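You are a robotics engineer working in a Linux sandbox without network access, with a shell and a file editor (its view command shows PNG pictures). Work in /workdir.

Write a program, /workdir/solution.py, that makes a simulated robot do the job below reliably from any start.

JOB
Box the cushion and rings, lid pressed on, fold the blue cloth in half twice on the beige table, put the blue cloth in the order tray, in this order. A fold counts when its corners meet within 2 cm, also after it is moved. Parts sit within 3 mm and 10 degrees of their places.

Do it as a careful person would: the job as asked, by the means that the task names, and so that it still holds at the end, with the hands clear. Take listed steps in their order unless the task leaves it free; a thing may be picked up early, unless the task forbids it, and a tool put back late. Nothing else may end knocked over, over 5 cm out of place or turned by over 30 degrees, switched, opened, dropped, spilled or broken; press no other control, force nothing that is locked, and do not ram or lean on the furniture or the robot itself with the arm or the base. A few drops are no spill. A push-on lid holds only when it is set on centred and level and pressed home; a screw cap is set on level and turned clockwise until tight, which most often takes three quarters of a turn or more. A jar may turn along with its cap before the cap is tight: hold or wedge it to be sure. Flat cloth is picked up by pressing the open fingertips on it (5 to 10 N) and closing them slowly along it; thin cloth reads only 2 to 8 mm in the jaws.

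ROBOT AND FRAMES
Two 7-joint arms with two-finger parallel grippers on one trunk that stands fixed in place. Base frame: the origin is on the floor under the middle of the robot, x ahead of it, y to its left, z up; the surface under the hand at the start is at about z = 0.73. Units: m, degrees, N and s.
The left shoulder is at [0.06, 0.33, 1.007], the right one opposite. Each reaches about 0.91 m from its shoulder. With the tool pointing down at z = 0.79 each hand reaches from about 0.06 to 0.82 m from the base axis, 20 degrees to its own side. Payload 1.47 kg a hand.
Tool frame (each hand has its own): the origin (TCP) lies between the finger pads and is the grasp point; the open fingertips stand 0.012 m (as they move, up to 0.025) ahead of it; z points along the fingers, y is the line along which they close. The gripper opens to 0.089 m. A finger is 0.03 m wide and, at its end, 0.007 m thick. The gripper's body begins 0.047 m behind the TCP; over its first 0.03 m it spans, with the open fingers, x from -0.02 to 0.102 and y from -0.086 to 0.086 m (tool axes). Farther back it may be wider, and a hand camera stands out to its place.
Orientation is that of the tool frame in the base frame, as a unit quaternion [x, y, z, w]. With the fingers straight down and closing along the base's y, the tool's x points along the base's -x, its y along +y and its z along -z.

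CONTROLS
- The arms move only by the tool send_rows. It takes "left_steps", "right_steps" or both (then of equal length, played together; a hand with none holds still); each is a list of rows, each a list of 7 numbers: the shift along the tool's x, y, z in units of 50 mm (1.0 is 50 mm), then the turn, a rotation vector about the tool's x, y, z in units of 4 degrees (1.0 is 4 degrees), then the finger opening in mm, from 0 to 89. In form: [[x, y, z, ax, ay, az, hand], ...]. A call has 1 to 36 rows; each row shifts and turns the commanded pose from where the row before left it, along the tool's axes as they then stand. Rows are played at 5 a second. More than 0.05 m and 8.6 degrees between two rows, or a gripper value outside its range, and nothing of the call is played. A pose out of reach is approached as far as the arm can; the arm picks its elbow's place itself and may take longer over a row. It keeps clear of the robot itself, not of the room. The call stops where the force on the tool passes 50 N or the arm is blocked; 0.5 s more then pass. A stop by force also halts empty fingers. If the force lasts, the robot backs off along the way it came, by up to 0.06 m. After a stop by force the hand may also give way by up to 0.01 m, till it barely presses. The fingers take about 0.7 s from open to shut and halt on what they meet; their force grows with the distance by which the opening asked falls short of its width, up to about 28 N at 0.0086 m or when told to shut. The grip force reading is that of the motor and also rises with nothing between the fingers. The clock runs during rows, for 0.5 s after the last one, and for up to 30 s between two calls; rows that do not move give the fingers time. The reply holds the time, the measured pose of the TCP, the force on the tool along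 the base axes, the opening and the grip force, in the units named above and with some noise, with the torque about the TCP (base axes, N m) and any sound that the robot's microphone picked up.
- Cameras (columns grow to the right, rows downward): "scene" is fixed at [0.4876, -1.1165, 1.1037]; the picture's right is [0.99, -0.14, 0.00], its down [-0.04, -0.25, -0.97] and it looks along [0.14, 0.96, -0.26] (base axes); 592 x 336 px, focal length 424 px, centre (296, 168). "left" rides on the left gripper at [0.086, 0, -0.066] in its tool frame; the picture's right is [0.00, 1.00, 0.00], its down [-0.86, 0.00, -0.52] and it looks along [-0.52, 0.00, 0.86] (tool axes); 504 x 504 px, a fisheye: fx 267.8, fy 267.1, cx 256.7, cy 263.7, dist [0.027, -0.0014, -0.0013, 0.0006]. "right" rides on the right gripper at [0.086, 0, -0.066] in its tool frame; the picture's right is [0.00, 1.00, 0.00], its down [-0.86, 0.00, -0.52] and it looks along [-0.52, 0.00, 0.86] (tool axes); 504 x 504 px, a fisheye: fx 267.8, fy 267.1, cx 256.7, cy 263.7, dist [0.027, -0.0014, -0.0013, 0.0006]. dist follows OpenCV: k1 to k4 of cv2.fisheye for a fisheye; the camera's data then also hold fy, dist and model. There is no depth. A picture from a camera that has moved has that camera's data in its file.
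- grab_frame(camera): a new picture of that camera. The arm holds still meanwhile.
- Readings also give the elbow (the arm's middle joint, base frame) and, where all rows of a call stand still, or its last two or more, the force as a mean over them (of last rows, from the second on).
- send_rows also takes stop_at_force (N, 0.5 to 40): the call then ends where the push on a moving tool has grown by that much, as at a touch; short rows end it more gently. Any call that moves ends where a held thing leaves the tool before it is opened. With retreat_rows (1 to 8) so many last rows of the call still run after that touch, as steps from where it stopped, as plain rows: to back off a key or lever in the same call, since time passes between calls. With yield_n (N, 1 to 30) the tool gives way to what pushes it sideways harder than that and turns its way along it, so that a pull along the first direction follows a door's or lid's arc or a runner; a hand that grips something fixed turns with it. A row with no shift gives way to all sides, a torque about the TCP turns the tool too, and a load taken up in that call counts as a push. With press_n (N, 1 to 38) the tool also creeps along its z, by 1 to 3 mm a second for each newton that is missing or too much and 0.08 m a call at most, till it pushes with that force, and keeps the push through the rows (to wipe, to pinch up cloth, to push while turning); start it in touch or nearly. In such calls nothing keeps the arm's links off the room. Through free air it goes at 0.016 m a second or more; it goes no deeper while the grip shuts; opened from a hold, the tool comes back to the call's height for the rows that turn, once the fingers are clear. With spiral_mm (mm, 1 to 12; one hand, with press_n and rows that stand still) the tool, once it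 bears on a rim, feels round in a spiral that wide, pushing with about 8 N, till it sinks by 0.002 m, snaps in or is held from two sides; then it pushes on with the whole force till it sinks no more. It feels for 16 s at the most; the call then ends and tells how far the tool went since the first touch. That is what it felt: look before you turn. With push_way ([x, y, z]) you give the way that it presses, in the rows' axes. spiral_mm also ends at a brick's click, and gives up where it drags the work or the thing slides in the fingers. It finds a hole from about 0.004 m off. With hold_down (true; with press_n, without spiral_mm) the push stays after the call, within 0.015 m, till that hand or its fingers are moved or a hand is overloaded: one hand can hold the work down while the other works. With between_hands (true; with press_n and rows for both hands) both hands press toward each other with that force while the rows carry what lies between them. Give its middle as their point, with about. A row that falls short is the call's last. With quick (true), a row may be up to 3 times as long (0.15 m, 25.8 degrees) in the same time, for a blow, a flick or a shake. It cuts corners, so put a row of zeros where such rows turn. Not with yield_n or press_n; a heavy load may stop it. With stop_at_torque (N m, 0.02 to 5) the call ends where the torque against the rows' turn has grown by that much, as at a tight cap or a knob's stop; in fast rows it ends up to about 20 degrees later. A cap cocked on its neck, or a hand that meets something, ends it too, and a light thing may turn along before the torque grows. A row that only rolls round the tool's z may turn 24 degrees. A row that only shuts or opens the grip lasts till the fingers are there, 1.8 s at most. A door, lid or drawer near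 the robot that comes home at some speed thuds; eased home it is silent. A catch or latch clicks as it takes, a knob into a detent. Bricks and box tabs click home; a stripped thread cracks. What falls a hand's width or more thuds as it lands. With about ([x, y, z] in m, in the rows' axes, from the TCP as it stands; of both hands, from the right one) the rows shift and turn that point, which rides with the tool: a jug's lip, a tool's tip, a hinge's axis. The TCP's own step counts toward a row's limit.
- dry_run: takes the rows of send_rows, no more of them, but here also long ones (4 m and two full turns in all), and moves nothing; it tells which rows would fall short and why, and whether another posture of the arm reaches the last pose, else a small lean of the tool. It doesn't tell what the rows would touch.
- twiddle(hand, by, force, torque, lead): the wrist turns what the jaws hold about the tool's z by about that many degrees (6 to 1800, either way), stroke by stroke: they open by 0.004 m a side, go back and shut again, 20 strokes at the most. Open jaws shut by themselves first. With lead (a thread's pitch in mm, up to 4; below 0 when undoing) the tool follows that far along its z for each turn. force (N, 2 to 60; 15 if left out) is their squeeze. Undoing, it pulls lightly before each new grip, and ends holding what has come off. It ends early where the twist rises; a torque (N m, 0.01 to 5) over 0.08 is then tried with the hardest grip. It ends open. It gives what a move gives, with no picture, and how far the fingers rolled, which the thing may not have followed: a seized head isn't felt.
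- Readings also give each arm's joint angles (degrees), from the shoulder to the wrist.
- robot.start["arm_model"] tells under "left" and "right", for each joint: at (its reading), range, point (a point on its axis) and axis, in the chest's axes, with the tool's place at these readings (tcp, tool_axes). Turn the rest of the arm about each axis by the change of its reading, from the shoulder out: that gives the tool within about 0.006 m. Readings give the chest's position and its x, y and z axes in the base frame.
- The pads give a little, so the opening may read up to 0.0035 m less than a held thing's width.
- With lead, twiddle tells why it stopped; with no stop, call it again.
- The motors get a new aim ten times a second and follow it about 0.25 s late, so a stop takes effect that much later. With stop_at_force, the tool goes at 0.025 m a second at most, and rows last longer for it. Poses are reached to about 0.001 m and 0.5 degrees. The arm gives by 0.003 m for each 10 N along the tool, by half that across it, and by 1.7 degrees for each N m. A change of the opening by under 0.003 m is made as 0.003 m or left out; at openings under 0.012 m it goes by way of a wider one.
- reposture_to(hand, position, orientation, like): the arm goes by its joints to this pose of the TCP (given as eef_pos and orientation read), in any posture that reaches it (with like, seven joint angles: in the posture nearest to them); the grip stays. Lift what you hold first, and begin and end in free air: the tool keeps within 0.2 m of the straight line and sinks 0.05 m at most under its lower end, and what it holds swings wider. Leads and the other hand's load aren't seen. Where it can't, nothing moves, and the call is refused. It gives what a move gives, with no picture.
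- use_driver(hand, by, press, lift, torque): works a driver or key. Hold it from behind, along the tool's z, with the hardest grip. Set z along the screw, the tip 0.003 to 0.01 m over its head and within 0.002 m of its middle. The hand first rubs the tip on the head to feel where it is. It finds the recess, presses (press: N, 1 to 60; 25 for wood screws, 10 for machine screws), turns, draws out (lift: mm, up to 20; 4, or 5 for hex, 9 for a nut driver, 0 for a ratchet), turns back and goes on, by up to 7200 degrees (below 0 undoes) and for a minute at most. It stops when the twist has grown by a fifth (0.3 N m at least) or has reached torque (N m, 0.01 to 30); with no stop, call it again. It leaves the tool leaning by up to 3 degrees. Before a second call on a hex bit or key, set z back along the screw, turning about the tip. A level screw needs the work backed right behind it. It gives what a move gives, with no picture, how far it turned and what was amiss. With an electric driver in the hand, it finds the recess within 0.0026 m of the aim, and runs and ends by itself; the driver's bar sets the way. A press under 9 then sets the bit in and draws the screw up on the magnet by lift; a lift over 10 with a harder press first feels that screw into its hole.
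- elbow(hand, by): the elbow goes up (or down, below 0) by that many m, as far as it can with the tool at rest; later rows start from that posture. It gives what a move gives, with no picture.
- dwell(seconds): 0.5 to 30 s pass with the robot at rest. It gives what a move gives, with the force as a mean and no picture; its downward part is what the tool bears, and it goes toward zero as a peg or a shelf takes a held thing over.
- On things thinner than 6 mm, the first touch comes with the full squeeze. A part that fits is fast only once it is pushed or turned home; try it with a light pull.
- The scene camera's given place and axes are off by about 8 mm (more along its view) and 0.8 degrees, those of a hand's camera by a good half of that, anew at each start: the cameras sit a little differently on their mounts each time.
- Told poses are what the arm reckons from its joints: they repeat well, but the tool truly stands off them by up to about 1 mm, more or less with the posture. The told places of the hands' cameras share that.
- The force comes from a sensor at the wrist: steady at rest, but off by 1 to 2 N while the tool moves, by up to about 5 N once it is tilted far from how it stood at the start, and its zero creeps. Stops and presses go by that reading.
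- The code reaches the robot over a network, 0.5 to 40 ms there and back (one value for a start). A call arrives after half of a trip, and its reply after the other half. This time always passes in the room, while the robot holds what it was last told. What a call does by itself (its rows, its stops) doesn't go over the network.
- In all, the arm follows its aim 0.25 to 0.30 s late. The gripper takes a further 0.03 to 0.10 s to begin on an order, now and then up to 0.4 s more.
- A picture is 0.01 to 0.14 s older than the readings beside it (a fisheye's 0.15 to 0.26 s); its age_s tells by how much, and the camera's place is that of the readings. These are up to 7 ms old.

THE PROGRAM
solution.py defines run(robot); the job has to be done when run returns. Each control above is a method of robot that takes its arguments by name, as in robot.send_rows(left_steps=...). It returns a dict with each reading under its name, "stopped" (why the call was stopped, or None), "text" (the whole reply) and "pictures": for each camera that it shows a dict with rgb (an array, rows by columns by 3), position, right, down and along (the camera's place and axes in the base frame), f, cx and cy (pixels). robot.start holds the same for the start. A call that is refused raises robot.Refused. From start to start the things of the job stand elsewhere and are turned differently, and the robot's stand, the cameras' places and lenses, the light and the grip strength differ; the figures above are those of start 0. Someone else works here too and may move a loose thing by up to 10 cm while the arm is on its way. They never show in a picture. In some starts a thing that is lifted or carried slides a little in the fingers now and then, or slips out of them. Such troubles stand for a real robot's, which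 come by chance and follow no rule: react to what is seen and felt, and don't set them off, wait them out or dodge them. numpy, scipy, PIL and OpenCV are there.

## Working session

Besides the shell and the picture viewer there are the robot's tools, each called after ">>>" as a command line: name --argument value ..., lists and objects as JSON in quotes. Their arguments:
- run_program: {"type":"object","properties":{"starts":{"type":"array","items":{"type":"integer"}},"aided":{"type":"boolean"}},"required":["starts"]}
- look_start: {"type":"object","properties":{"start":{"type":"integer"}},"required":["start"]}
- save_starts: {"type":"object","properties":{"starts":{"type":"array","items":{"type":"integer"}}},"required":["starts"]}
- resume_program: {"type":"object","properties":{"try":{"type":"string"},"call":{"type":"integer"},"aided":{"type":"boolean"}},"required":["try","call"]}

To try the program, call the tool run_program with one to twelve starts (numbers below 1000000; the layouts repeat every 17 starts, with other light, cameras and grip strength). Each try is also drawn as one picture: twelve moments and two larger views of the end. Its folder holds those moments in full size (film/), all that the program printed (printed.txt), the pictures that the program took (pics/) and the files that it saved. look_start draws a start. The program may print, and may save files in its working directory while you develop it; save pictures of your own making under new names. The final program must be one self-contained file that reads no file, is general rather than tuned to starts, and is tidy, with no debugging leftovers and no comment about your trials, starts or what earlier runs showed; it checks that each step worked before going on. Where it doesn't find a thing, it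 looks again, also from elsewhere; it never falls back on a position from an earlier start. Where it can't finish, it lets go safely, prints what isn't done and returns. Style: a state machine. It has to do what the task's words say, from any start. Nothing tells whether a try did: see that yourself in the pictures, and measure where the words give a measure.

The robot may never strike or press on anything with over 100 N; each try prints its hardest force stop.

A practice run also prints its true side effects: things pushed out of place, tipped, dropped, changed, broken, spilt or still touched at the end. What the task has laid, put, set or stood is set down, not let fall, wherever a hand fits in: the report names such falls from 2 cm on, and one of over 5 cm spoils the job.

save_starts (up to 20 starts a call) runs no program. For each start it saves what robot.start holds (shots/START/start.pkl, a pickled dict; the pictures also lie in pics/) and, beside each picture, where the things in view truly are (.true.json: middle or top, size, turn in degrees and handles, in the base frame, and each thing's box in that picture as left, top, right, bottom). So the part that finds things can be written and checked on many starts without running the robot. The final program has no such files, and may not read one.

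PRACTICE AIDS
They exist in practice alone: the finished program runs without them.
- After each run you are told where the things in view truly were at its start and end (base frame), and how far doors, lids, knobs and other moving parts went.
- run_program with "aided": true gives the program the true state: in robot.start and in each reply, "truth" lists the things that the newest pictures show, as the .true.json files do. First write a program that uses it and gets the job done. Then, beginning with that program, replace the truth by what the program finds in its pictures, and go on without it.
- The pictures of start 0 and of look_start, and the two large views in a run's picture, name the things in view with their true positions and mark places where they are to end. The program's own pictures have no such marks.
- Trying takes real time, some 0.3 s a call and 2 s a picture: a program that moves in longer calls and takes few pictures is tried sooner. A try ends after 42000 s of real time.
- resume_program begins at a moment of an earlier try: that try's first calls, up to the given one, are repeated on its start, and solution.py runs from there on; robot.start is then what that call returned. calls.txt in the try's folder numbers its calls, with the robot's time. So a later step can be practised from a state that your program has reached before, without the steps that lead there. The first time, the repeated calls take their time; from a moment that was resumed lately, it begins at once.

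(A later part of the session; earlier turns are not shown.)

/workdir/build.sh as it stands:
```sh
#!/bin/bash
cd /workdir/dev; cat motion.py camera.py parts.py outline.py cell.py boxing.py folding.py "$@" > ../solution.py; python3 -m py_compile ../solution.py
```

```bash
cd /workdir && cat dev/boxing.py dev/c1.py dev/spy.py dev/spyc.py
```

```text
# --------------------------------------------------------------------------
# Boxing the cushion and the rings
# --------------------------------------------------------------------------

class Fit:
    """How a part is gripped and how it goes into or onto the box.

    grip: how far the fingertips reach down its sides; seat: its middle over
    the box's middle; depth: how far it goes in; corner: the corner of its
    mating outline; tilt: the pitch and roll at which that corner is entered
    first, by sink; over: it goes over its mate, not into it; force: the push.
    """

    def __init__(self, grip, seat=0.0, depth=0.0, corner=(0, 0), tilt=(0, 0), sink=0.0, over=False, force=0.0):
        self.grip, self.seat, self.depth, self.corner = grip, seat, depth, corner
        self.tilt, self.sink, self.over, self.force = tilt, sink, over, force


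FITS = {
    BOX: Fit(0.010),
    CUSHION: Fit(0.009, 0.008, 0.012, (0.0415, 0.0185), (4, 9), 0.003, False, 12),
    RING: Fit(0.009, 0.020, 0.011, (0.0, 0.004), (0, 24), 0.0018, False, 8),
    LID: Fit(0.016, 0.0235, 0.012, (0.042, 0.019), (5.5, 12), 0.005, True, 25),
}


def facing(body, way):
    """The same body, end for end if need be, with its x axis that way."""
    return body if body.R[:, 0] @ way >= 0 else Body(body.shape, body.p, body.R @ turn_z(180), body.support)


class Boxing:
    """The right hand's work on the box, the cushion, the rings and the lid."""

    HAND = "right"
    LOOKOUTS = [Pose((0.42, -0.33, 1.03), 180), Pose((0.50, -0.12, 1.03), 180), Pose((0.30, -0.12, 0.98), 180),
                Pose((0.58, -0.30, 0.98), 180), Pose((0.30, -0.38, 0.98), 180), Pose((0.50, 0.06, 1.00), 180)]

    def __init__(self, cell):
        self.cell, self.rig = cell, cell.rig
        self.known = {shape: [] for shape in FITS}
        self.box = None
        self.has_cushion = False
        self.calibrated = False
        self.station = None
        self.origin = None

    # ---- finding ----

    def in_box(self, body):
        return self.has_cushion and Patch(self.box.p, 0.083, 0.016, self.box.yaw).distance(body.p) < 0.003

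    def note(self, view):
        """Takes what a view from high up shows as the places where to look for the things."""
        grid = Grid(view.p, 0.36, 0.0015)
        self.cell.table.extend(view)
        for shape in FITS:
            found = [body for body in spot(shape, view, grid) if shape is not RING or not self.in_box(body)]
            self.known[shape] = found + [old for old in self.known[shape]
                                         if all(np.linalg.norm(old.p - new.p) > 0.03 for new in found)]

    def above(self, body, z=TABLE_Z + 0.11):
        """The pose from which the camera looks down on a body."""
        middle = mid_yaw(self.HAND, body.p)
        yaw = middle if body.shape is RING else nearest_angle(body.yaw, middle, 180)
        out = body.p[:2] + 0.075 * direction(yaw) - SHOULDER[self.HAND]
        return Pose(at(SHOULDER[self.HAND] + unit(out) * np.clip(np.linalg.norm(out), 0.175, 0.69), z), yaw)

    def measure(self, shape, view, near):
        """The exact pose of the thing of this shape that the view shows nearest to a place."""
        found = [body for body in spot(shape, view, Grid(near, 0.13, 0.001))
                 if shape is not RING or not self.in_box(body)]
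        if not found:
            return None
        guess = min(found, key=lambda body: np.linalg.norm(body.p[:2] - near[:2]))
        doubt = spread(4, 4, 5, 3, 0.1, 20) if shape is RING else spread(8, 8, 5, 8, 8, 10)
        best = fit(guess, [view], doubt)
        for slide in (0.012, -0.012, 0.024, -0.024):
            if best.support < 0.8 and shape is not RING:
                best = max(best, fit(guess.moved(np.array([slide, 0, 0, 0, 0, 0])), [view], doubt),
                           key=lambda body: body.support)
        return best

    def locate(self, shape):
        """Finds a thing from close above; where it is not in its place, looks for it from high up."""
        lookouts = iter(self.LOOKOUTS)
        for _ in range(14):
            if not self.known[shape]:
                lookout = next(lookouts, None)
                if lookout is None:
                    break
                self.note(self.cell.look_from(lookout))
                continue
            guess = self.known[shape].pop(0)
            view = self.cell.look_from(self.above(guess))
            body = self.measure(shape, view, guess.p)
            if body and body.support > 0.3 and np.linalg.norm(body.p[:2] - guess.p[:2]) > 0.035:
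                self.known[shape].insert(0, body)
            elif body and body.support > 0.5:
                return body, view
        raise Trouble(f"the {shape.name} was not found")

    def find_box(self, view=None):
        """The box's pose: from the view if it is still in its place, else by looking for it."""
        shape, rise = (CUSHION, FITS[CUSHION].seat) if self.has_cushion else (BOX, 0.0)
        body = Body(shape, self.box.p + rise * UP, self.box.R)
        if view:
            body = fit(body, [view], spread(5, 5, 1, 1, 1, 4))
        if body.support < 0.7:
            self.known[shape] = [body]
            body, view = self.locate(shape)
        self.box = Body(BOX, body.place((0, 0, -rise)), body.R)
        return view

    def free_place(self, view):
        """A bare, level place near the board with room for the fingers, away from the cloth's side."""
        grid = Grid(view.p, 0.36, 0.003)
        xy = grid.points(TABLE_Z)[..., :2]
        free = bare_table(view, grid) & (self.cell.board.distance(xy) > 0.005)
        for body in self.known[CUSHION] + self.known[RING] + self.known[LID]:
            free &= Patch(body.p, *body.shape.size[:2], body.yaw).distance(xy) > 0.008
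        room = ndimage.minimum_filter(ndimage.distance_transform_edt(free) * grid.cell, (int(0.05 / grid.cell), 1))
        reach = np.linalg.norm(xy - SHOULDER[self.HAND], axis=2)
        worth = np.minimum(room, 0.065) - 0.3 * np.maximum(0, reach - 0.56) \
            - 0.3 * np.maximum(0, 0.35 - reach) - 0.25 * np.maximum(0, xy[..., 1] - self.cell.board.middle[1] + 0.05)
        inside = self.cell.table.depth(xy)
        worth -= 0.6 * np.maximum(0, 0.13 - inside)
        worth[(room < 0.04) | (reach > 0.65) | (inside < 0.09)] = -1
        best = np.unravel_index(np.argmax(worth), worth.shape)
        return worth[best], xy[best]

    # ---- handling ----

    def grasp_pose(self, body):
        """The pose that takes a thing squarely by its sides, pitched as far as the arm's reach needs."""
        shape, middle = body.shape, mid_yaw(self.HAND, body.p)
        upright = turn_z(body.yaw) if shape is RING else body.R
        upright = facing(Body(shape, body.p, upright), at(direction(middle), 0)).R
        for pitch in np.radians([0, -6, 6, -12, 12, -18, 18, -24, -30]):
            tips = body.p + upright[:, 2] * (shape.size[2] / 2 - FITS[shape].grip
                                             + (shape is not RING) * 0.012 * np.sin(abs(pitch)))
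            R = upright @ Pose.FLIP @ rotation([0, -pitch, 0])
            pose = Pose.of(tips - tip_reach(shape.size[1]) * R[:, 2], R, middle)
            if in_reach(self.HAND, pose):
                return pose
        raise Trouble(f"the {shape.name} is out of reach")

    def pick(self, body, first_view):
        """Takes a thing by its sides after a last look at it; gives its pose in the tool's frame."""
        rig, shape = self.rig, body.shape
        grasp = self.grasp_pose(body)
        opening = 1000 * shape.size[1] + (18 if self.calibrated else 22)
        self.cell.travel(self.HAND, grasp.shifted(-0.03 * grasp.R[:, 2]), jaw=opening)
        view = self.cell.look()
        turns = (3, 0.1, 4) if shape is RING else (4, 4, 3)
        if self.calibrated:
            body = fit(body, [first_view, view], spread(3, 3, 6, *turns))
        body = fit(body, [view], spread(3, 3, 0.3 if self.calibrated else 4, *turns))
        if body.support < 0.5:
            raise Trouble(f"the {shape.name} is no longer in its place")
        grasp = self.grasp_pose(body)
        inward = grasp.R[:, 2]
        rig.move(self.HAND, grasp.shifted(-0.018 * inward), step=0.01, rest=1)
        if self.calibrated:
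            rig.move(self.HAND, grasp, step=0.005, stop_at_force=4)
            if np.linalg.norm(rig.pose(self.HAND).p - grasp.p) > FITS[shape].grip - 0.004:
                raise Trouble(f"the fingers met something beside the {shape.name}")
        else:
            rig.move(self.HAND, grasp.shifted(0.018 * inward), step=0.003, stop_at_force=3)
            rig.move(self.HAND, rig.pose(self.HAND).shifted(-0.005 * inward), step=0.005)
        self.origin = rig.pose(self.HAND)
        rig.set_jaws([self.HAND], max(13.0, 1000 * shape.size[1] + 4))
        rig.shut(self.HAND, max(0.0, 1000 * shape.size[1] - 9))
        self.check_hold(shape, 0.001)
        tool = rig.pose(self.HAND)
        p, up = tool.R.T @ (body.p - tool.p), tool.R.T @ (UP if shape is RING else body.R[:, 2])
        return Body(shape, (p[0], 0, p[2]), rotation([0, np.arctan2(-up[0], -up[2]), 0]) @ np.diag([1.0, -1.0, -1.0]))

    def check_hold(self, shape, askew=0.003):
        if not -0.003 < self.rig.width(self.HAND) - shape.size[1] < askew:
            raise Trouble(f"the {shape.name} is not square between the fingers")

    def see_held(self, held, view):
        """Measures how a thing sits in the fingers now; gives its pose in the base frame."""
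        self.check_hold(held.shape)
        tool = self.rig.pose(self.HAND)
        guess = Body(held.shape, tool.p + tool.R @ held.p, tool.R @ held.R)
        aside = 0.5 if self.calibrated else 4
        doubt = spread(4, aside, 1.5, 0.3, 0.1, 0.3) if held.shape is RING else spread(5, aside, 4, 0.5, 6, 0.5)
        body = fit(guess, [view], doubt)
        for slide in ((0, 0, -0.005), (0.007, 0, -0.002), (-0.007, 0, -0.002)):
            if body.support < 0.7:
                body = max(body, fit(guess.moved(np.r_[slide, 0, 0, 0]), [view], doubt), key=lambda b: b.support)
        if body.support < 0.45:
            raise Trouble(f"the {held.shape.name} is not seen in the fingers")
        return body

    def carrier(self, body):
        """A function that gives the tool's pose for any pose of the body now held."""
        tool = self.rig.pose(self.HAND)

        def holding(goal):
            turn = goal.R @ body.R.T
            return Pose.of(goal.p + turn @ (tool.p - body.p), turn @ tool.R, tool.yaw)

        return holding

    def let_go(self, shape):
        self.rig.set_jaws([self.HAND], 1000 * shape.size[1] + 12, 2)
        self.origin = None
        self.cell.rise(self.HAND)

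    def set_down(self, held, xy):
        """Stands the held thing on the table, level and lengthwise ahead."""
        shape = held.shape
        body = self.see_held(held, self.cell.look_from(Pose(at(xy, TABLE_Z + 0.08), 180)))
        holding = self.carrier(body)
        goal = facing(Body(shape, at(xy, TABLE_Z + shape.size[2] / 2), np.eye(3)), body.R[:, 0])
        self.rig.move(self.HAND, holding(goal).shifted(0.016 * UP), step=0.015)
        self.rig.move(self.HAND, holding(goal).shifted(-0.016 * UP), step=0.003, stop_at_force=4)
        self.check_hold(shape)
        if not self.rig.stopped:
            raise Trouble(f"the {shape.name} did not meet the table")
        self.rig.press([self.HAND], 6, 3)
        self.let_go(shape)
        return goal

    def sink(self, seated):
        """Lowers the held part towards its seat till it touches; gives how far short it is."""
        self.rig.move(self.HAND, self.rig.pose(self.HAND).at_height(seated.p[2] - 0.005), step=0.002, stop_at_force=3)
        return self.rig.pose(self.HAND).p[2] - seated.p[2]

    def enter_by_corner(self, holding, on_rim):
        """Dips one corner past the rim, pushes the light box flush with it side by side and levels the part."""
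        how = FITS[on_rim.shape]
        side = np.sign(on_rim.R[0, 0]) * (-1 if how.over else 1)
        corner = np.array([side * how.corner[0], side * how.corner[1], -on_rim.shape.size[2] / 2])
        way = np.sign([*how.corner, 0]) * np.sign(on_rim.R[0, 0]) / 1000

        def stage(along, across, sink, pitch, roll):
            R = on_rim.R @ rotation(np.radians([0, side * pitch * how.tilt[0], 0])) \
                @ rotation(np.radians([-side * roll * how.tilt[1], 0, 0]))
            place = on_rim.place(corner + way * (along, across, 0) - sink * UP)
            return holding(Body(on_rim.shape, place - R @ corner, R))

        self.rig.move(self.HAND, stage(0, 0, -0.005, 0, 0), stage(-2.5, -2.5, -0.005, 0.5, 0.5),
                      stage(-2.5, -2.5, -0.003, 1, 1), step=0.005, turn=5, rest=1)
        pushes = [(-2.5, -2.5, 1, 1), (2, -2.5, 1, 1), (2, 2, 1, 1), (2, 2, 1, 1), (3.5, 2, 1, 1), (4.5, 2, 0, 1),
                  (4.5, 2, 0, 1), (4.5, 3.5, 0, 1)] if how.tilt[0] else [(0, -2.5, 1, 1), (0, 3.5, 1, 1)]
        pushes += [(pushes[-1][0], 3.5 + 1.5 * share, 0, 1 - share) for share in (0.25, 0.5, 0.75, 1)]
        self.rig.move(self.HAND, *(stage(x, y, how.sink, pitch, roll) for x, y, pitch, roll in pushes),
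                      step=0.002, turn=3, stop_at_force=8, rest=1)

    def insert(self, held, pick_place=lambda view: 0.0):
        """Takes the held part to its seat in the box and presses it home."""
        rig, shape, how = self.rig, held.shape, FITS[held.shape]
        rig.sounds = ""
        for _ in range(4):
            view = self.find_box(self.cell.look_from(self.above(self.box)))
            body = self.see_held(held, view)
            holding = self.carrier(body)
            self.box = facing(self.box, body.R[:, 0])
            seat = Body(shape, self.box.place((pick_place(view), 0, how.seat)), turn_z(self.box.yaw))
            seated = holding(seat)
            self.cell.travel(self.HAND, seated.shifted((how.depth + 0.016) * UP))
            rig.move(self.HAND, seated.shifted((how.depth + 0.005) * UP), step=0.01, rest=1)
            short = self.sink(seated)
            self.check_hold(shape)
            if how.depth - 0.0035 < short < how.depth + 0.004:
                rim = short if abs(short - how.depth) < 0.0025 else how.depth
                self.enter_by_corner(holding, Body(shape, seat.p + rim * UP, seat.R))
                short = self.sink(seated)
                self.check_hold(shape)
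            if -0.003 < short < how.depth - 0.0035 and np.linalg.norm(rig.pose(self.HAND).lean - seated.lean) < 0.06:
                rig.press([self.HAND], how.force if short < 0.003 else 8, 7)
                if rig.pose(self.HAND).p[2] < seated.p[2] + 0.0025:
                    return self.let_go(shape)
            rig.move(self.HAND, rig.pose(self.HAND).shifted(0.025 * UP), step=0.005)
        raise Trouble(f"the {shape.name} does not go in")

    def free_hand(self):
        """Puts what the hand holds back where it came from, and lifts the open hand clear."""
        rig = self.rig
        if self.origin and 1000 * rig.width(self.HAND) > rig.jaw[self.HAND] + 3:
            now = rig.pose(self.HAND)
            if np.linalg.norm(now.p - self.origin.p) > 0.01:
                rig.move(self.HAND, now.at_height(Cell.TRAVEL_Z), self.origin.at_height(Cell.TRAVEL_Z),
                         self.origin.shifted(0.025 * UP), step=0.03)
                rig.move(self.HAND, self.origin.shifted(-0.02 * UP), step=0.003, stop_at_force=3)
            rig.set_jaws([self.HAND], min(89, 1000 * rig.width(self.HAND) + 12), 2)
        self.origin = None
        self.cell.rise(self.HAND)
        now = rig.pose(self.HAND)
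        rig.move(self.HAND, Pose(at(now.p, TABLE_Z + 0.24), mid_yaw(self.HAND, now.p)), jaw=89, rest=2)
        self.note(self.cell.look())

    def empty_pockets(self, view):
        """The places along the box of the pockets that show no copper."""
        patch = np.stack(np.meshgrid(np.linspace(-0.006, 0.006, 9), np.linspace(-0.002, 0.002, 3), 0.029), -1)[:, :, 0]
        return [x for x in (-POCKET_PITCH, 0.0, POCKET_PITCH)
                if np.median(view.sample(view.green, view.project(self.box.place(patch + (x, 0, 0))))) > -0.2]

    # ---- states ----

    def survey(self):
        self.rig.follow({hand: [pose] for hand, pose in Cell.PARK.items()}, jaw=89, rest=2)
        views = []
        for lookout in self.LOOKOUTS:
            views.append(self.cell.look_from(lookout))
            self.note(views[-1])
            self.cell.board = self.cell.board or spot_board(views[-1], Grid(views[-1].p, 0.36, 0.0015))
            if len(views) > 1 and self.cell.board and all(self.known.values()):
                worth, self.station = max((self.free_place(view) for view in views), key=lambda place: place[0])
                if worth > -0.03:
                    return "set box"
        raise Trouble("not all things were found, or no free place for the box")

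    def set_box(self):
        self.box = self.set_down(self.pick(*self.locate(BOX)), self.station)
        return "calibrate"

    def calibrate(self):
        poses = [Pose(at(self.box.p[:2] + back * direction(yaw), TABLE_Z + z), yaw)
                 for yaw, back, z in ((180, 0.02, 0.09), (100, 0.08, 0.10), (180, 0.06, 0.25), (260, 0.08, 0.10))]
        mount = calibrate(self.box, [self.cell.look_from(pose) for pose in poses])
        if mount is None:
            raise Trouble("the views of the box disagree")
        self.cell.mount, self.calibrated = mount, True
        return "cushion"

    def put_cushion(self):
        self.has_cushion = False
        self.insert(self.pick(*self.locate(CUSHION)))
        self.has_cushion = True
        self.find_box(self.cell.look_from(self.above(self.box)))
        if self.box.tilt > 5 or abs(self.box.p[2] - TABLE_Z - BOX.size[2] / 2) > 0.003:
            self.known[CUSHION] = [Body(CUSHION, self.box.p, self.box.R)]
            self.box = Body(BOX, at(self.box.p, TABLE_Z + BOX.size[2] / 2), turn_z(self.box.yaw))
            raise Trouble("the cushion is not seated")
        return "ring"

    def put_ring(self):
        if not self.empty_pockets(self.find_box(self.cell.look_from(self.above(self.box)))):
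            return "lid"
        self.insert(self.pick(*self.locate(RING)), lambda view: self.empty_pockets(view)[0])
        return "ring"

    def put_lid(self):
        self.insert(self.pick(*self.locate(LID)))
        return "press"

    def press_lid(self):
        """Presses on the lid with the fingertips, unless it has been heard to snap home."""
        rig = self.rig
        for along in (0.0, 0.02, -0.02):
            if "snap" in rig.sounds:
                break
            self.known[LID] = [Body(LID, self.box.p + FITS[LID].seat * UP, self.box.R)]
            lid, _ = self.locate(LID)
            if lid.tilt > 5 or abs(lid.p[2] - self.box.p[2] - FITS[LID].seat) > 0.005:
                self.known[LID] = [lid]
                return "lid"
            self.box = Body(BOX, at(lid.p, self.box.p[2]), turn_z(lid.yaw))
            touch = Pose(lid.place((along, 0, 0.04)), nearest_angle(lid.yaw, mid_yaw(self.HAND, lid.p), 180))
            self.cell.travel(self.HAND, touch.shifted(0.012 * UP), jaw=20)
            rig.move(self.HAND, touch.shifted(-0.008 * UP), step=0.002, stop_at_force=3)
            for force in (14, 26, 33, 38):
                if "snap" not in rig.sounds:
                    rig.press([self.HAND], force, 8)
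            self.cell.rise(self.HAND)
        if "snap" not in rig.sounds:
            raise Trouble("the lid did not snap home")
        return "lane"
def run(robot):
    sys.stdout=open('log.txt','w',1)
    cell=Cell(robot); B=Boxing(cell); F=Folding(cell); rig=cell.rig
    SA={'survey':B.survey,'set box':B.set_box,'calibrate':B.calibrate,'cushion':B.put_cushion,'ring':B.put_ring,'lid':B.put_lid,'press':B.press_lid}
    SC={'lane':F.find_lane,'size up':F.size_up,'draw out':F.draw_out,'open':F.open_out,'turn out':F.turn_out}
    st='survey'; n=0
    while st in SA and n<6:
        try:
            print('STATE',st); st=SA[st]()
        except Trouble as e:
            print('TROUBLE',e); n+=1; B.free_hand()
    print('ENDA',st,round(time.time()-T0)); st='lane'; SPY['pics']=[]
    print('CTX',repr((cell.mount.tolist(),cell.table.colour.tolist(),cell.table.corner.tolist(),(cell.board.middle.tolist(),*(2*cell.board.half).tolist(),cell.board.yaw))))
    while st in SC and TOP['n']<8 and n<14:
        try:
            print('STATE',st); TOP['st']=st; st=SC[st]()
        except Trouble as e:
            print('TROUBLE',e); n+=1; F.free_hands(); st='size up' if F.lane is not None else 'lane'
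    print('END',st,round(time.time()-T0))
    pickle.dump(SPY['pics'],open('spy.pkl','wb'))
    sys.stdout=sys.__stdout__


# ---- debugging (development only) ----
import sys, time, pickle, functools
T0=time.time(); SPY={'pics':[]}
NAMES={'box':'ring box','lid':'ring box lid','cushion':'ring cushion','ring':'copper ring'}
def thing(r,name): return [t for t in (r.get('truth') or []) if t['name']==name]
def vs(rig,b):
    if b is None: return 'None'
    T=thing(getattr(rig,'frame',{}),NAMES[b.shape.name]); s=f'{b.shape.name} {b.p.round(4)} yaw {b.yaw:.1f} tilt {b.tilt:.1f} sup {b.support:.2f}'
    if T:
        t=min(T,key=lambda t:np.linalg.norm(t['centre']-b.p)); s+=f" err {((b.p-t['centre'])*1000).round(1)} {(b.yaw-t['yaw']+90)%180-90:.1f} truetilt {t['tilt']}"
    return s
def spy(cls,name,after):
    f=getattr(cls,name)
    @functools.wraps(f)
    def g(self,*a,**k):
        r=f(self,*a,**k); rig=getattr(self,'rig',self); m=after(self,rig,r,*a)
        if m: print(f"{rig.reading['time']:6.1f} {name}",m)
        return r
    setattr(cls,name,g)
def _send(s,rig,r,*a):
    R=rig.reading; x={k:v for k,v in R.items() if 'as much as was asked' not in str(v) and not k.startswith(('left_','right_','chest','left joints','right joints','stops so')) and k not in('time','stopped','text','pictures','truth')}
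    st=R['stopped'] if R['stopped'] and 'as much as was asked' not in R['stopped'] else ''
    return f'{x} {st}' if x or st else None
spy(Rig,'send',_send)
def _pic(s,rig,r,*a):
    SPY['pics'].append((rig.reading['time'],a[0],r,rig.frame.get('truth'),{k:v for k,v in rig.reading.items() if k not in('pictures','truth','text')}))
spy(Rig,'picture',_pic)
spy(Rig,'shut',lambda s,rig,r,h,*a:f"w {rig.width(h)} F {rig.reading[h+'_grasp_force']}")
spy(Boxing,'measure',lambda s,rig,r,*a:vs(rig,r))
spy(Boxing,'see_held',lambda s,rig,r,*a:vs(rig,r)+f" inhand {(rig.pose('right').R.T@(r.p-rig.pose('right').p)*1000).round(1)} was {(a[0].p*1000).round(1)}")
spy(Boxing,'find_box',lambda s,rig,r,*a:vs(rig,s.box))
spy(Boxing,'sink',lambda s,rig,r,*a:f"short {r*1000:.1f} off {((rig.pose('right').p-a[0].p)[:2]*1000).round(1)} stop {rig.stopped}")
spy(Boxing,'enter_by_corner',lambda s,rig,r,*a:f"stop {rig.stopped} F {rig.force('right')}")
spy(Boxing,'empty_pockets',lambda s,rig,r,*a:str(r))
spy(Boxing,'free_place',lambda s,rig,r,*a:str(r))
spy(Boxing,'calibrate',lambda s,rig,r,*a:f'{(s.cell.mount[:3]*1000).round(1)} {np.degrees(s.cell.mount[3:]).round(2)}')
TOP={'n':0,'im':None}
def cloth_of(r):
    t=thing(r,'blue cloth'); return t[0] if t else None
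def tpx(q): return (int((q[1]-TOP['c'][1])*1000+260),int((q[0]-TOP['c'][0])*1000+240))
def tsave(): cv2.imwrite(f"top{TOP['n']:02d}.png",TOP['im'])
def _obs(s,rig,o,*a):
    pic=SPY['pics'][-1][2]; v=View(pic,s.cell.mount,s.cell.table); TOP['c']=c=s.lane+(0.22,TOP.get('dy',0)); g=Grid(c,0.26,0.001)
    im=g.warp(v,v.rgb,0.732)[20:500,:,::-1].copy(); TOP['im']=im; TOP['n']+=1
    for k in o.corners:
        if k.clean:
            for l in k.legs: cv2.line(im,tpx(k.p),tpx(k.p+l.way*l.length),(255,255,255),1)
    t=cloth_of(rig.frame); m=f'top{TOP["n"]} cover {o.cover:.2f} hems {len(o.hems())}'
    if t:
        C=np.array(t['own_corners'])
        for i,q in enumerate(C): cv2.circle(im,tpx(q),3,(0,0,255),-1); cv2.putText(im,str(i),(tpx(q)[0]+4,tpx(q)[1]),0,0.6,(0,255,255),2)
        m+=f" open {t['lies_open']} top {t['top_z']} sides {(np.linalg.norm(C-np.roll(C,1,0),axis=1)*1000).round().astype(int)}"
    cv2.putText(im,f"{TOP['n']} {TOP.get('st','')}",(5,20),0,0.8,(0,255,255),2); tsave()
    return m
spy(Folding,'observe',_obs)
_pinch=Folding.pinch
def pinch(self,grips,*a,**k):
    for h,g in grips.items():
        d=direction(g.inward+90)*0.02; cv2.line(TOP['im'],tpx(g.xy-d),tpx(g.xy+d),(0,255,0),2); cv2.putText(TOP['im'],h[0],tpx(g.xy+0.012),0,0.6,(0,255,0),2)
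    tsave()
    try: return _pinch(self,grips,*a,**k)
    finally: print(f"{self.rig.reading['time']:6.1f} pinch",[(h,self.rig.width(h),self.rig.squeeze(h),round(self.rig.pose(h).yaw)) for h in grips])
Folding.pinch=pinch
spy(Folding,'stretch',lambda s,rig,r,*a:f"{a[1]:.3f} -> {r:.3f} w {rig.width('left')} {rig.width('right')}")
def _lane(s,rig,r,*a):
    t=[x for x in thing(rig.frame,'order tray')]; T=s.cell.tray
    return f"lane {s.lane.round(3)} tray {T.middle.round(3)} {T.half.round(3)} {T.yaw%90:.1f}"+(f" true {t[0].get('top',t[0].get('centre'))} {t[0]['yaw']%90}" if t else '')
spy(Folding,'find_lane',_lane)
```

```bash
cd /workdir && cat dev/parts.py
```

```text
# --------------------------------------------------------------------------
# The rigid things: their shapes, and fitting their edges in pictures
# --------------------------------------------------------------------------

POCKET_PITCH = 0.0263


def rectangle(length, width, z, x=0.0):
    return np.array([[x + s * length / 2, t * width / 2, z] for s, t in ((1, 1), (-1, 1), (-1, -1), (1, -1))])


def block_corners(size, bevel):
    """The corners of a block with bevelled edges."""
    return np.concatenate([rectangle(size[0] - 2 * a, size[1] - 2 * b, side * (size[2] / 2 - c))
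                           for a, b, c in bevel * (1 - np.eye(3)) for side in (-1, 1)])


def ring_corners(size):
    angles = np.radians(np.arange(0, 360, 15))
    return np.array([[np.cos(a), side, np.sin(a)] for a in angles for side in (-1, 1)]) * size / 2


def teal_tone(view):
    red, green, blue = np.moveaxis(view.colour, 2, 0)
    return green - red - np.maximum(0, blue - 1.25 * green)


def copper_tone(view):
    red, green, blue = np.moveaxis(view.colour, 2, 0)
    return red - green - 0.6 * np.maximum(0, green - blue)


def bright_tone(view):
    return 0.3 * view.colour.mean(2)


class Shape:
    """A kind of thing. Its tone is higher on the inner side of each of its edges.

    The edges are those of its silhouette (from corners), or fixed loops that
    run anticlockwise round the higher tone.
    """

    def __init__(self, name, size, tone, corners=None, loops=None):
        self.name, self.size, self.tone = name, np.array(size), tone
        self.corners, self.loops = corners, loops


BOX = Shape("box", (0.090, 0.044, 0.016), teal_tone, block_corners((0.090, 0.044, 0.016), 0.001))
LID = Shape("lid", (0.090, 0.044, 0.031), teal_tone, block_corners((0.090, 0.044, 0.031), 0.001))
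RING = Shape("ring", (0.022, 0.008, 0.022), copper_tone, ring_corners(np.array((0.022, 0.008, 0.022))))
CUSHION = Shape("cushion", (0.083, 0.037, 0.024), bright_tone, loops=[
    rectangle(0.083, 0.037, 0.012),
    *(rectangle(0.023, 0.009, 0.012, k * POCKET_PITCH)[::-1] for k in (-1, 0, 1))])


class Body:
    """A thing at a pose: x runs along its length and z up."""

    def __init__(self, shape, p, R, support=0.0):
        self.shape, self.p, self.R, self.support = shape, np.array(p, float), R, support

    @property
    def yaw(self):
        return heading(self.R[:, 0])

    @property
    def tilt(self):
        return float(np.degrees(np.arccos(np.clip(self.R[2, 2], -1, 1))))

    @property
    def top(self):
        return self.p[2] + self.shape.size[2] / 2

    def place(self, points):
        return self.p + np.asarray(points) @ self.R.T

    def moved(self, by):
        """This body after a shift and a turn, both in its own axes."""
        return Body(self.shape, self.place(by[:3]), self.R @ rotation(by[3:6]))


class Edges:
    """Points on a body's edges, and where a view shows these edges to be."""

    def __init__(self, view, body, reach):
        self.view, self.z = view, body.p[2]
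        shape = body.shape
        pixel = np.linalg.norm(view.p - body.p) / view.focal[0]
        loops = shape.loops or [shape.corners[cv2.convexHull(
            np.float32(1000 * flatten(view.p, body.place(shape.corners), self.z)), returnPoints=False)[:, 0]]]
        points, normals = [], []
        for loop in loops:
            flat = flatten(view.p, body.place(loop), self.z)
            for a, b, side in zip(loop, np.roll(loop, -1, 0), np.roll(flat, -1, 0) - flat):
                count = int(np.linalg.norm(side) / (4 * pixel) + 0.6)
                points += [a + (b - a) * (k + 0.5) / count for k in range(count)]
                normals += [unit([side[1], -side[0]])] * count
        self.points, self.normals = np.array(points).reshape(-1, 3), np.array(normals).reshape(-1, 2)
        self.pixel = pixel
        self.search(body, reach)

    def search(self, body, reach):
        """Finds the steepest fall of the tone across each edge point, within reach of it."""
        view, stride = self.view, self.pixel / 2
        offsets = np.arange(-int(reach / stride) - 4, int(reach / stride) + 5) * stride
        start = flatten(view.p, body.place(self.points), self.z)
        tone, profile = body.shape.tone(view), 0
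        for aside in (-1.3, 0, 1.3):
            flat = (start + aside * self.pixel * self.normals[:, ::-1] * [1, -1])[:, None] \
                + offsets[:, None] * self.normals[:, None]
            profile += view.sample(tone, view.project(np.dstack([flat, np.full(flat.shape[:2], self.z)]))) / 3
        fall = -ndimage.gaussian_filter1d(profile, 2.0, axis=1, order=1, mode="nearest")
        best = 1 + np.argmax((fall * np.exp(-0.5 * (offsets / reach) ** 2))[:, 1:-1], axis=1)
        before, peak, after = (fall[np.arange(len(best)), best + k] for k in (-1, 0, 1))
        finer = np.clip(0.5 * (after - before) / np.maximum(2 * peak - before - after, 1e-9), -1, 1)
        self.seen = start + (offsets[best] + finer * stride)[:, None] * self.normals
        self.rays = np.column_stack([self.seen - view.p[:2], np.full(len(start), self.z - view.p[2])]) @ view.R
        self.weight = np.clip((peak - 0.002) / 0.008, 0, 1)

    def misfit(self, body):
        """How far the body's edge points lie off the edges seen, in pixels."""
        eye = self.view.p
        seen = flatten(eye, eye + self.rays @ self.view.R.T, self.z)
        return ((flatten(eye, body.place(self.points), self.z) - seen) * self.normals).sum(1) / self.pixel

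    def costs(self, body, soft):
        misfit = self.misfit(body)
        return self.weight * np.sign(misfit) * soft * np.sqrt(np.log1p((misfit / soft) ** 2))


def spread(x, y, z, roll, pitch, yaw):
    """How far a pose may be off, from mm and degrees."""
    return np.array([x / 1000, y / 1000, z / 1000, *np.radians([roll, pitch, yaw])])


def fit(guess, views, doubt, reaches=(0.006, 0.004, 0.0025, 0.0015, 0.001)):
    """The pose near the guess at which the body's edges meet those in the views.

    Its support is the share of its edge points that found a clear edge there.
    """
    change = np.zeros(6)
    for reach in reaches:
        edges = [Edges(view, guess.moved(change * doubt), reach) for view in views]

        def costs(trial):
            body = guess.moved(trial * doubt)
            return np.concatenate([trial] + [e.costs(body, max(0.7, reach / e.pixel / 3)) for e in edges])

        change = least_squares(costs, change, max_nfev=8).x
    body = guess.moved(change * doubt)
    body.support = min(np.mean((np.abs(e.misfit(body)) < 1.3) & (e.weight > 0.25)) for e in edges)
    return body


def calibrate(body, views):
    """The camera's mounting error, from views of one level body; None if they disagree."""
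    body_doubt, mount_doubt = spread(20, 20, 0.2, 0.2, 0.2, 10), spread(4, 4, 4, 0.5, 0.5, 0.5)
    alone = [fit(body, [view], spread(6, 6, 4, 1, 1, 3), (0.009, 0.006, 0.004, 0.002, 0.001)) for view in views]
    edges = [Edges(view, found, 0.001) for view, found in zip(views, alone)]

    def costs(trial, soft):
        for view in views:
            view.remount(trial[6:] * mount_doubt)
        return np.concatenate([trial] + [e.costs(body.moved(trial[:6] * body_doubt), soft) for e in edges])

    change = np.zeros(12)
    for soft in (10.0, 1.0):
        change = least_squares(costs, change, args=(soft,)).x
    agree = np.median(np.abs(costs(change, 1.0))) < 0.8 and min(found.support for found in alone) > 0.6
    return change[6:] * mount_doubt if agree else None


# --------------------------------------------------------------------------
# Spotting the things in a picture
# --------------------------------------------------------------------------

def long_side(points):
    """The middle, length, width and heading of the least rectangle round some points."""
    corners = cv2.boxPoints(cv2.minAreaRect(np.float32(1000 * points))) / 1000.0
    short, long = sorted((corners[1] - corners[0], corners[2] - corners[1]), key=np.linalg.norm)
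    return corners.mean(0), np.linalg.norm(long), np.linalg.norm(short), heading(long)


def spot_teal(view, grid):
    """The open box and the lid, which is told by the pale writing on it."""
    z = TABLE_Z + 0.025
    green, blue = grid.warp(view, view.green, z), grid.warp(view, view.blue, z)
    mask = ndimage.binary_opening((green > 0.17) & (blue < 0.6 * green), iterations=3)
    found = []
    for blob in blobs(ndimage.binary_fill_holes(mask)):
        if not 0.0018 < blob.sum() * grid.cell ** 2 < 0.012 or np.median(green[blob]) < 0.22:
            continue
        core = green[ndimage.binary_erosion(blob, iterations=int(0.011 / grid.cell))]
        if core.size == 0:
            continue
        shape = LID if np.percentile(core, 3) < 0.65 * np.median(core) else BOX
        middle, _, _, yaw = long_side(grid.to_xy(np.argwhere(blob)[:, ::-1]))
        found.append(Body(shape, at(middle, TABLE_Z + 0.005 + shape.size[2] / 2), turn_z(yaw)))
    return found


def spot_cushion(view, grid):
    """The place that looks most like three dark pockets in a cream face."""
    z = TABLE_Z + 0.028
    level = cv2.GaussianBlur(grid.warp(view, view.level, z), (0, 0), 0.0017 / grid.cell)
    tint = cv2.GaussianBlur(grid.warp(view, np.abs(view.green), z), (0, 0), 0.0017 / grid.cell)
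    face = np.where((tint < 0.1) & (level > -0.9), level, np.float32(-9))
    face[~ndimage.binary_erosion(on_table(view, grid, z) & grid.shown(view, z), iterations=2)] = -9
    margin = int(0.012 / grid.cell)
    face[:margin] = face[-margin:] = face[:, :margin] = face[:, -margin:] = -9
    best = (0.2, None)
    for yaw in range(0, 180, 6):
        def shifted(image, along, across):
            by = (along * direction(yaw) + across * direction(yaw + 90)) / grid.cell
            return np.roll(image, -np.round(by).astype(int), (0, 1))

        contrast = np.minimum(shifted(face, 0, 0.011), shifted(face, 0, -0.011)) - level
        pockets = np.array([shifted(contrast, k * POCKET_PITCH + d, 0) for k in (-1, 0, 1) for d in (-0.006, 0.006)])
        beyond = np.minimum(shifted(contrast, -0.054, 0), shifted(contrast, 0.054, 0))
        score = 0.6 * pockets.min(0) + 0.4 * pockets.mean(0) - np.maximum(beyond, 0)
        if score.max() > best[0]:
            best = (score.max(), Body(CUSHION, at(grid.to_xy(np.unravel_index(score.argmax(), score.shape)[::-1]),
                                                  z - 0.012), turn_z(yaw), score.max()))
    return [best[1]] if best[1] else []


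def spot_rings(view, grid):
    """Small patches of a redder hue than wood has, the clearest first."""
    z = TABLE_Z + 0.016
    copper = np.minimum(-view.green, 0.6 * view.blue - view.green) * (view.level > -2.0)
    copper = grid.warp(view, copper, z)
    near, far = (cv2.GaussianBlur(copper, (0, 0), width / grid.cell) for width in (0.003, 0.015))
    peak = (near - np.maximum(far, 0)) * on_table(view, grid, z)
    found = []
    for row, column in np.argwhere((peak > 0.09) & (peak == ndimage.maximum_filter(peak, int(0.034 / grid.cell)))):
        middle = grid.to_xy((column, row))
        points = grid.to_xy(np.argwhere(copper > 0.5 * near[row, column])[:, ::-1])
        for _ in range(3):
            inside = points[np.linalg.norm(points - middle, axis=1) < 0.017]
            middle = inside.mean(0) if len(inside) else middle
        if len(inside) * grid.cell ** 2 > 0.00005:
            yaw = heading(np.linalg.svd(inside - middle, full_matrices=False)[2][0])
            found.append(Body(RING, at(middle, z), turn_z(yaw), peak[row, column]))
    return sorted(found, key=lambda ring: -ring.support)


SPOTTERS = {BOX: spot_teal, LID: spot_teal, CUSHION: spot_cushion, RING: spot_rings}


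def spot(shape, view, grid):
    return [body for body in SPOTTERS[shape](view, grid) if body.shape is shape]


class Patch:
    """A rectangle on the table: the footprint of the board, the tray or a part."""

    def __init__(self, middle, length, width, yaw):
        self.middle, self.half, self.yaw = np.asarray(middle)[:2], np.array([length, width]) / 2, yaw
        self.axes = turn_z(yaw)[:2, :2]
        self.corners = self.middle + rectangle(length, width, 0)[:, :2] @ self.axes.T

    def distance(self, xy):
        """How far points lie outside it; below zero inside."""
        beyond = np.abs((np.asarray(xy)[..., :2] - self.middle) @ self.axes) - self.half
        return np.linalg.norm(np.maximum(beyond, 0), axis=-1) + np.minimum(beyond.max(-1), 0)


def patch_of(grid, mask, sizes):
    """The rectangle round the mask's largest blob, if its sides are within these sizes."""
    blob = largest(ndimage.binary_opening(mask, iterations=int(0.006 / grid.cell)))
    if not blob.any():
        return None
    middle, length, width, yaw = long_side(grid.to_xy(np.argwhere(blob)[:, ::-1]))
    return Patch(middle, length, width, yaw) if sizes[0] < width and length < sizes[1] else None


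def spot_board(view, grid):
    z = TABLE_Z + 0.009
    level, green, blue = (grid.warp(view, image, z) for image in (view.level, view.green, view.blue))
    grey = (blue - 0.1 * level > 0.085) & (blue > 0.02) & (blue < 0.22) & (np.abs(green) < 0.13) & (level < -0.25)
    return patch_of(grid, grey & on_table(view, grid, z), (0.17, 0.28))


def spot_tray(view, grid):
    z = TABLE_Z + 0.024
    green, blue = grid.warp(view, view.green, z), grid.warp(view, view.blue, z)
    return patch_of(grid, (green + blue < -0.2) & on_table(view, grid, z), (0.21, 0.27))
```

```bash
cd /workdir && ./build.sh spy.py spyc.py c1.py && echo ok
```

```text
ok
```

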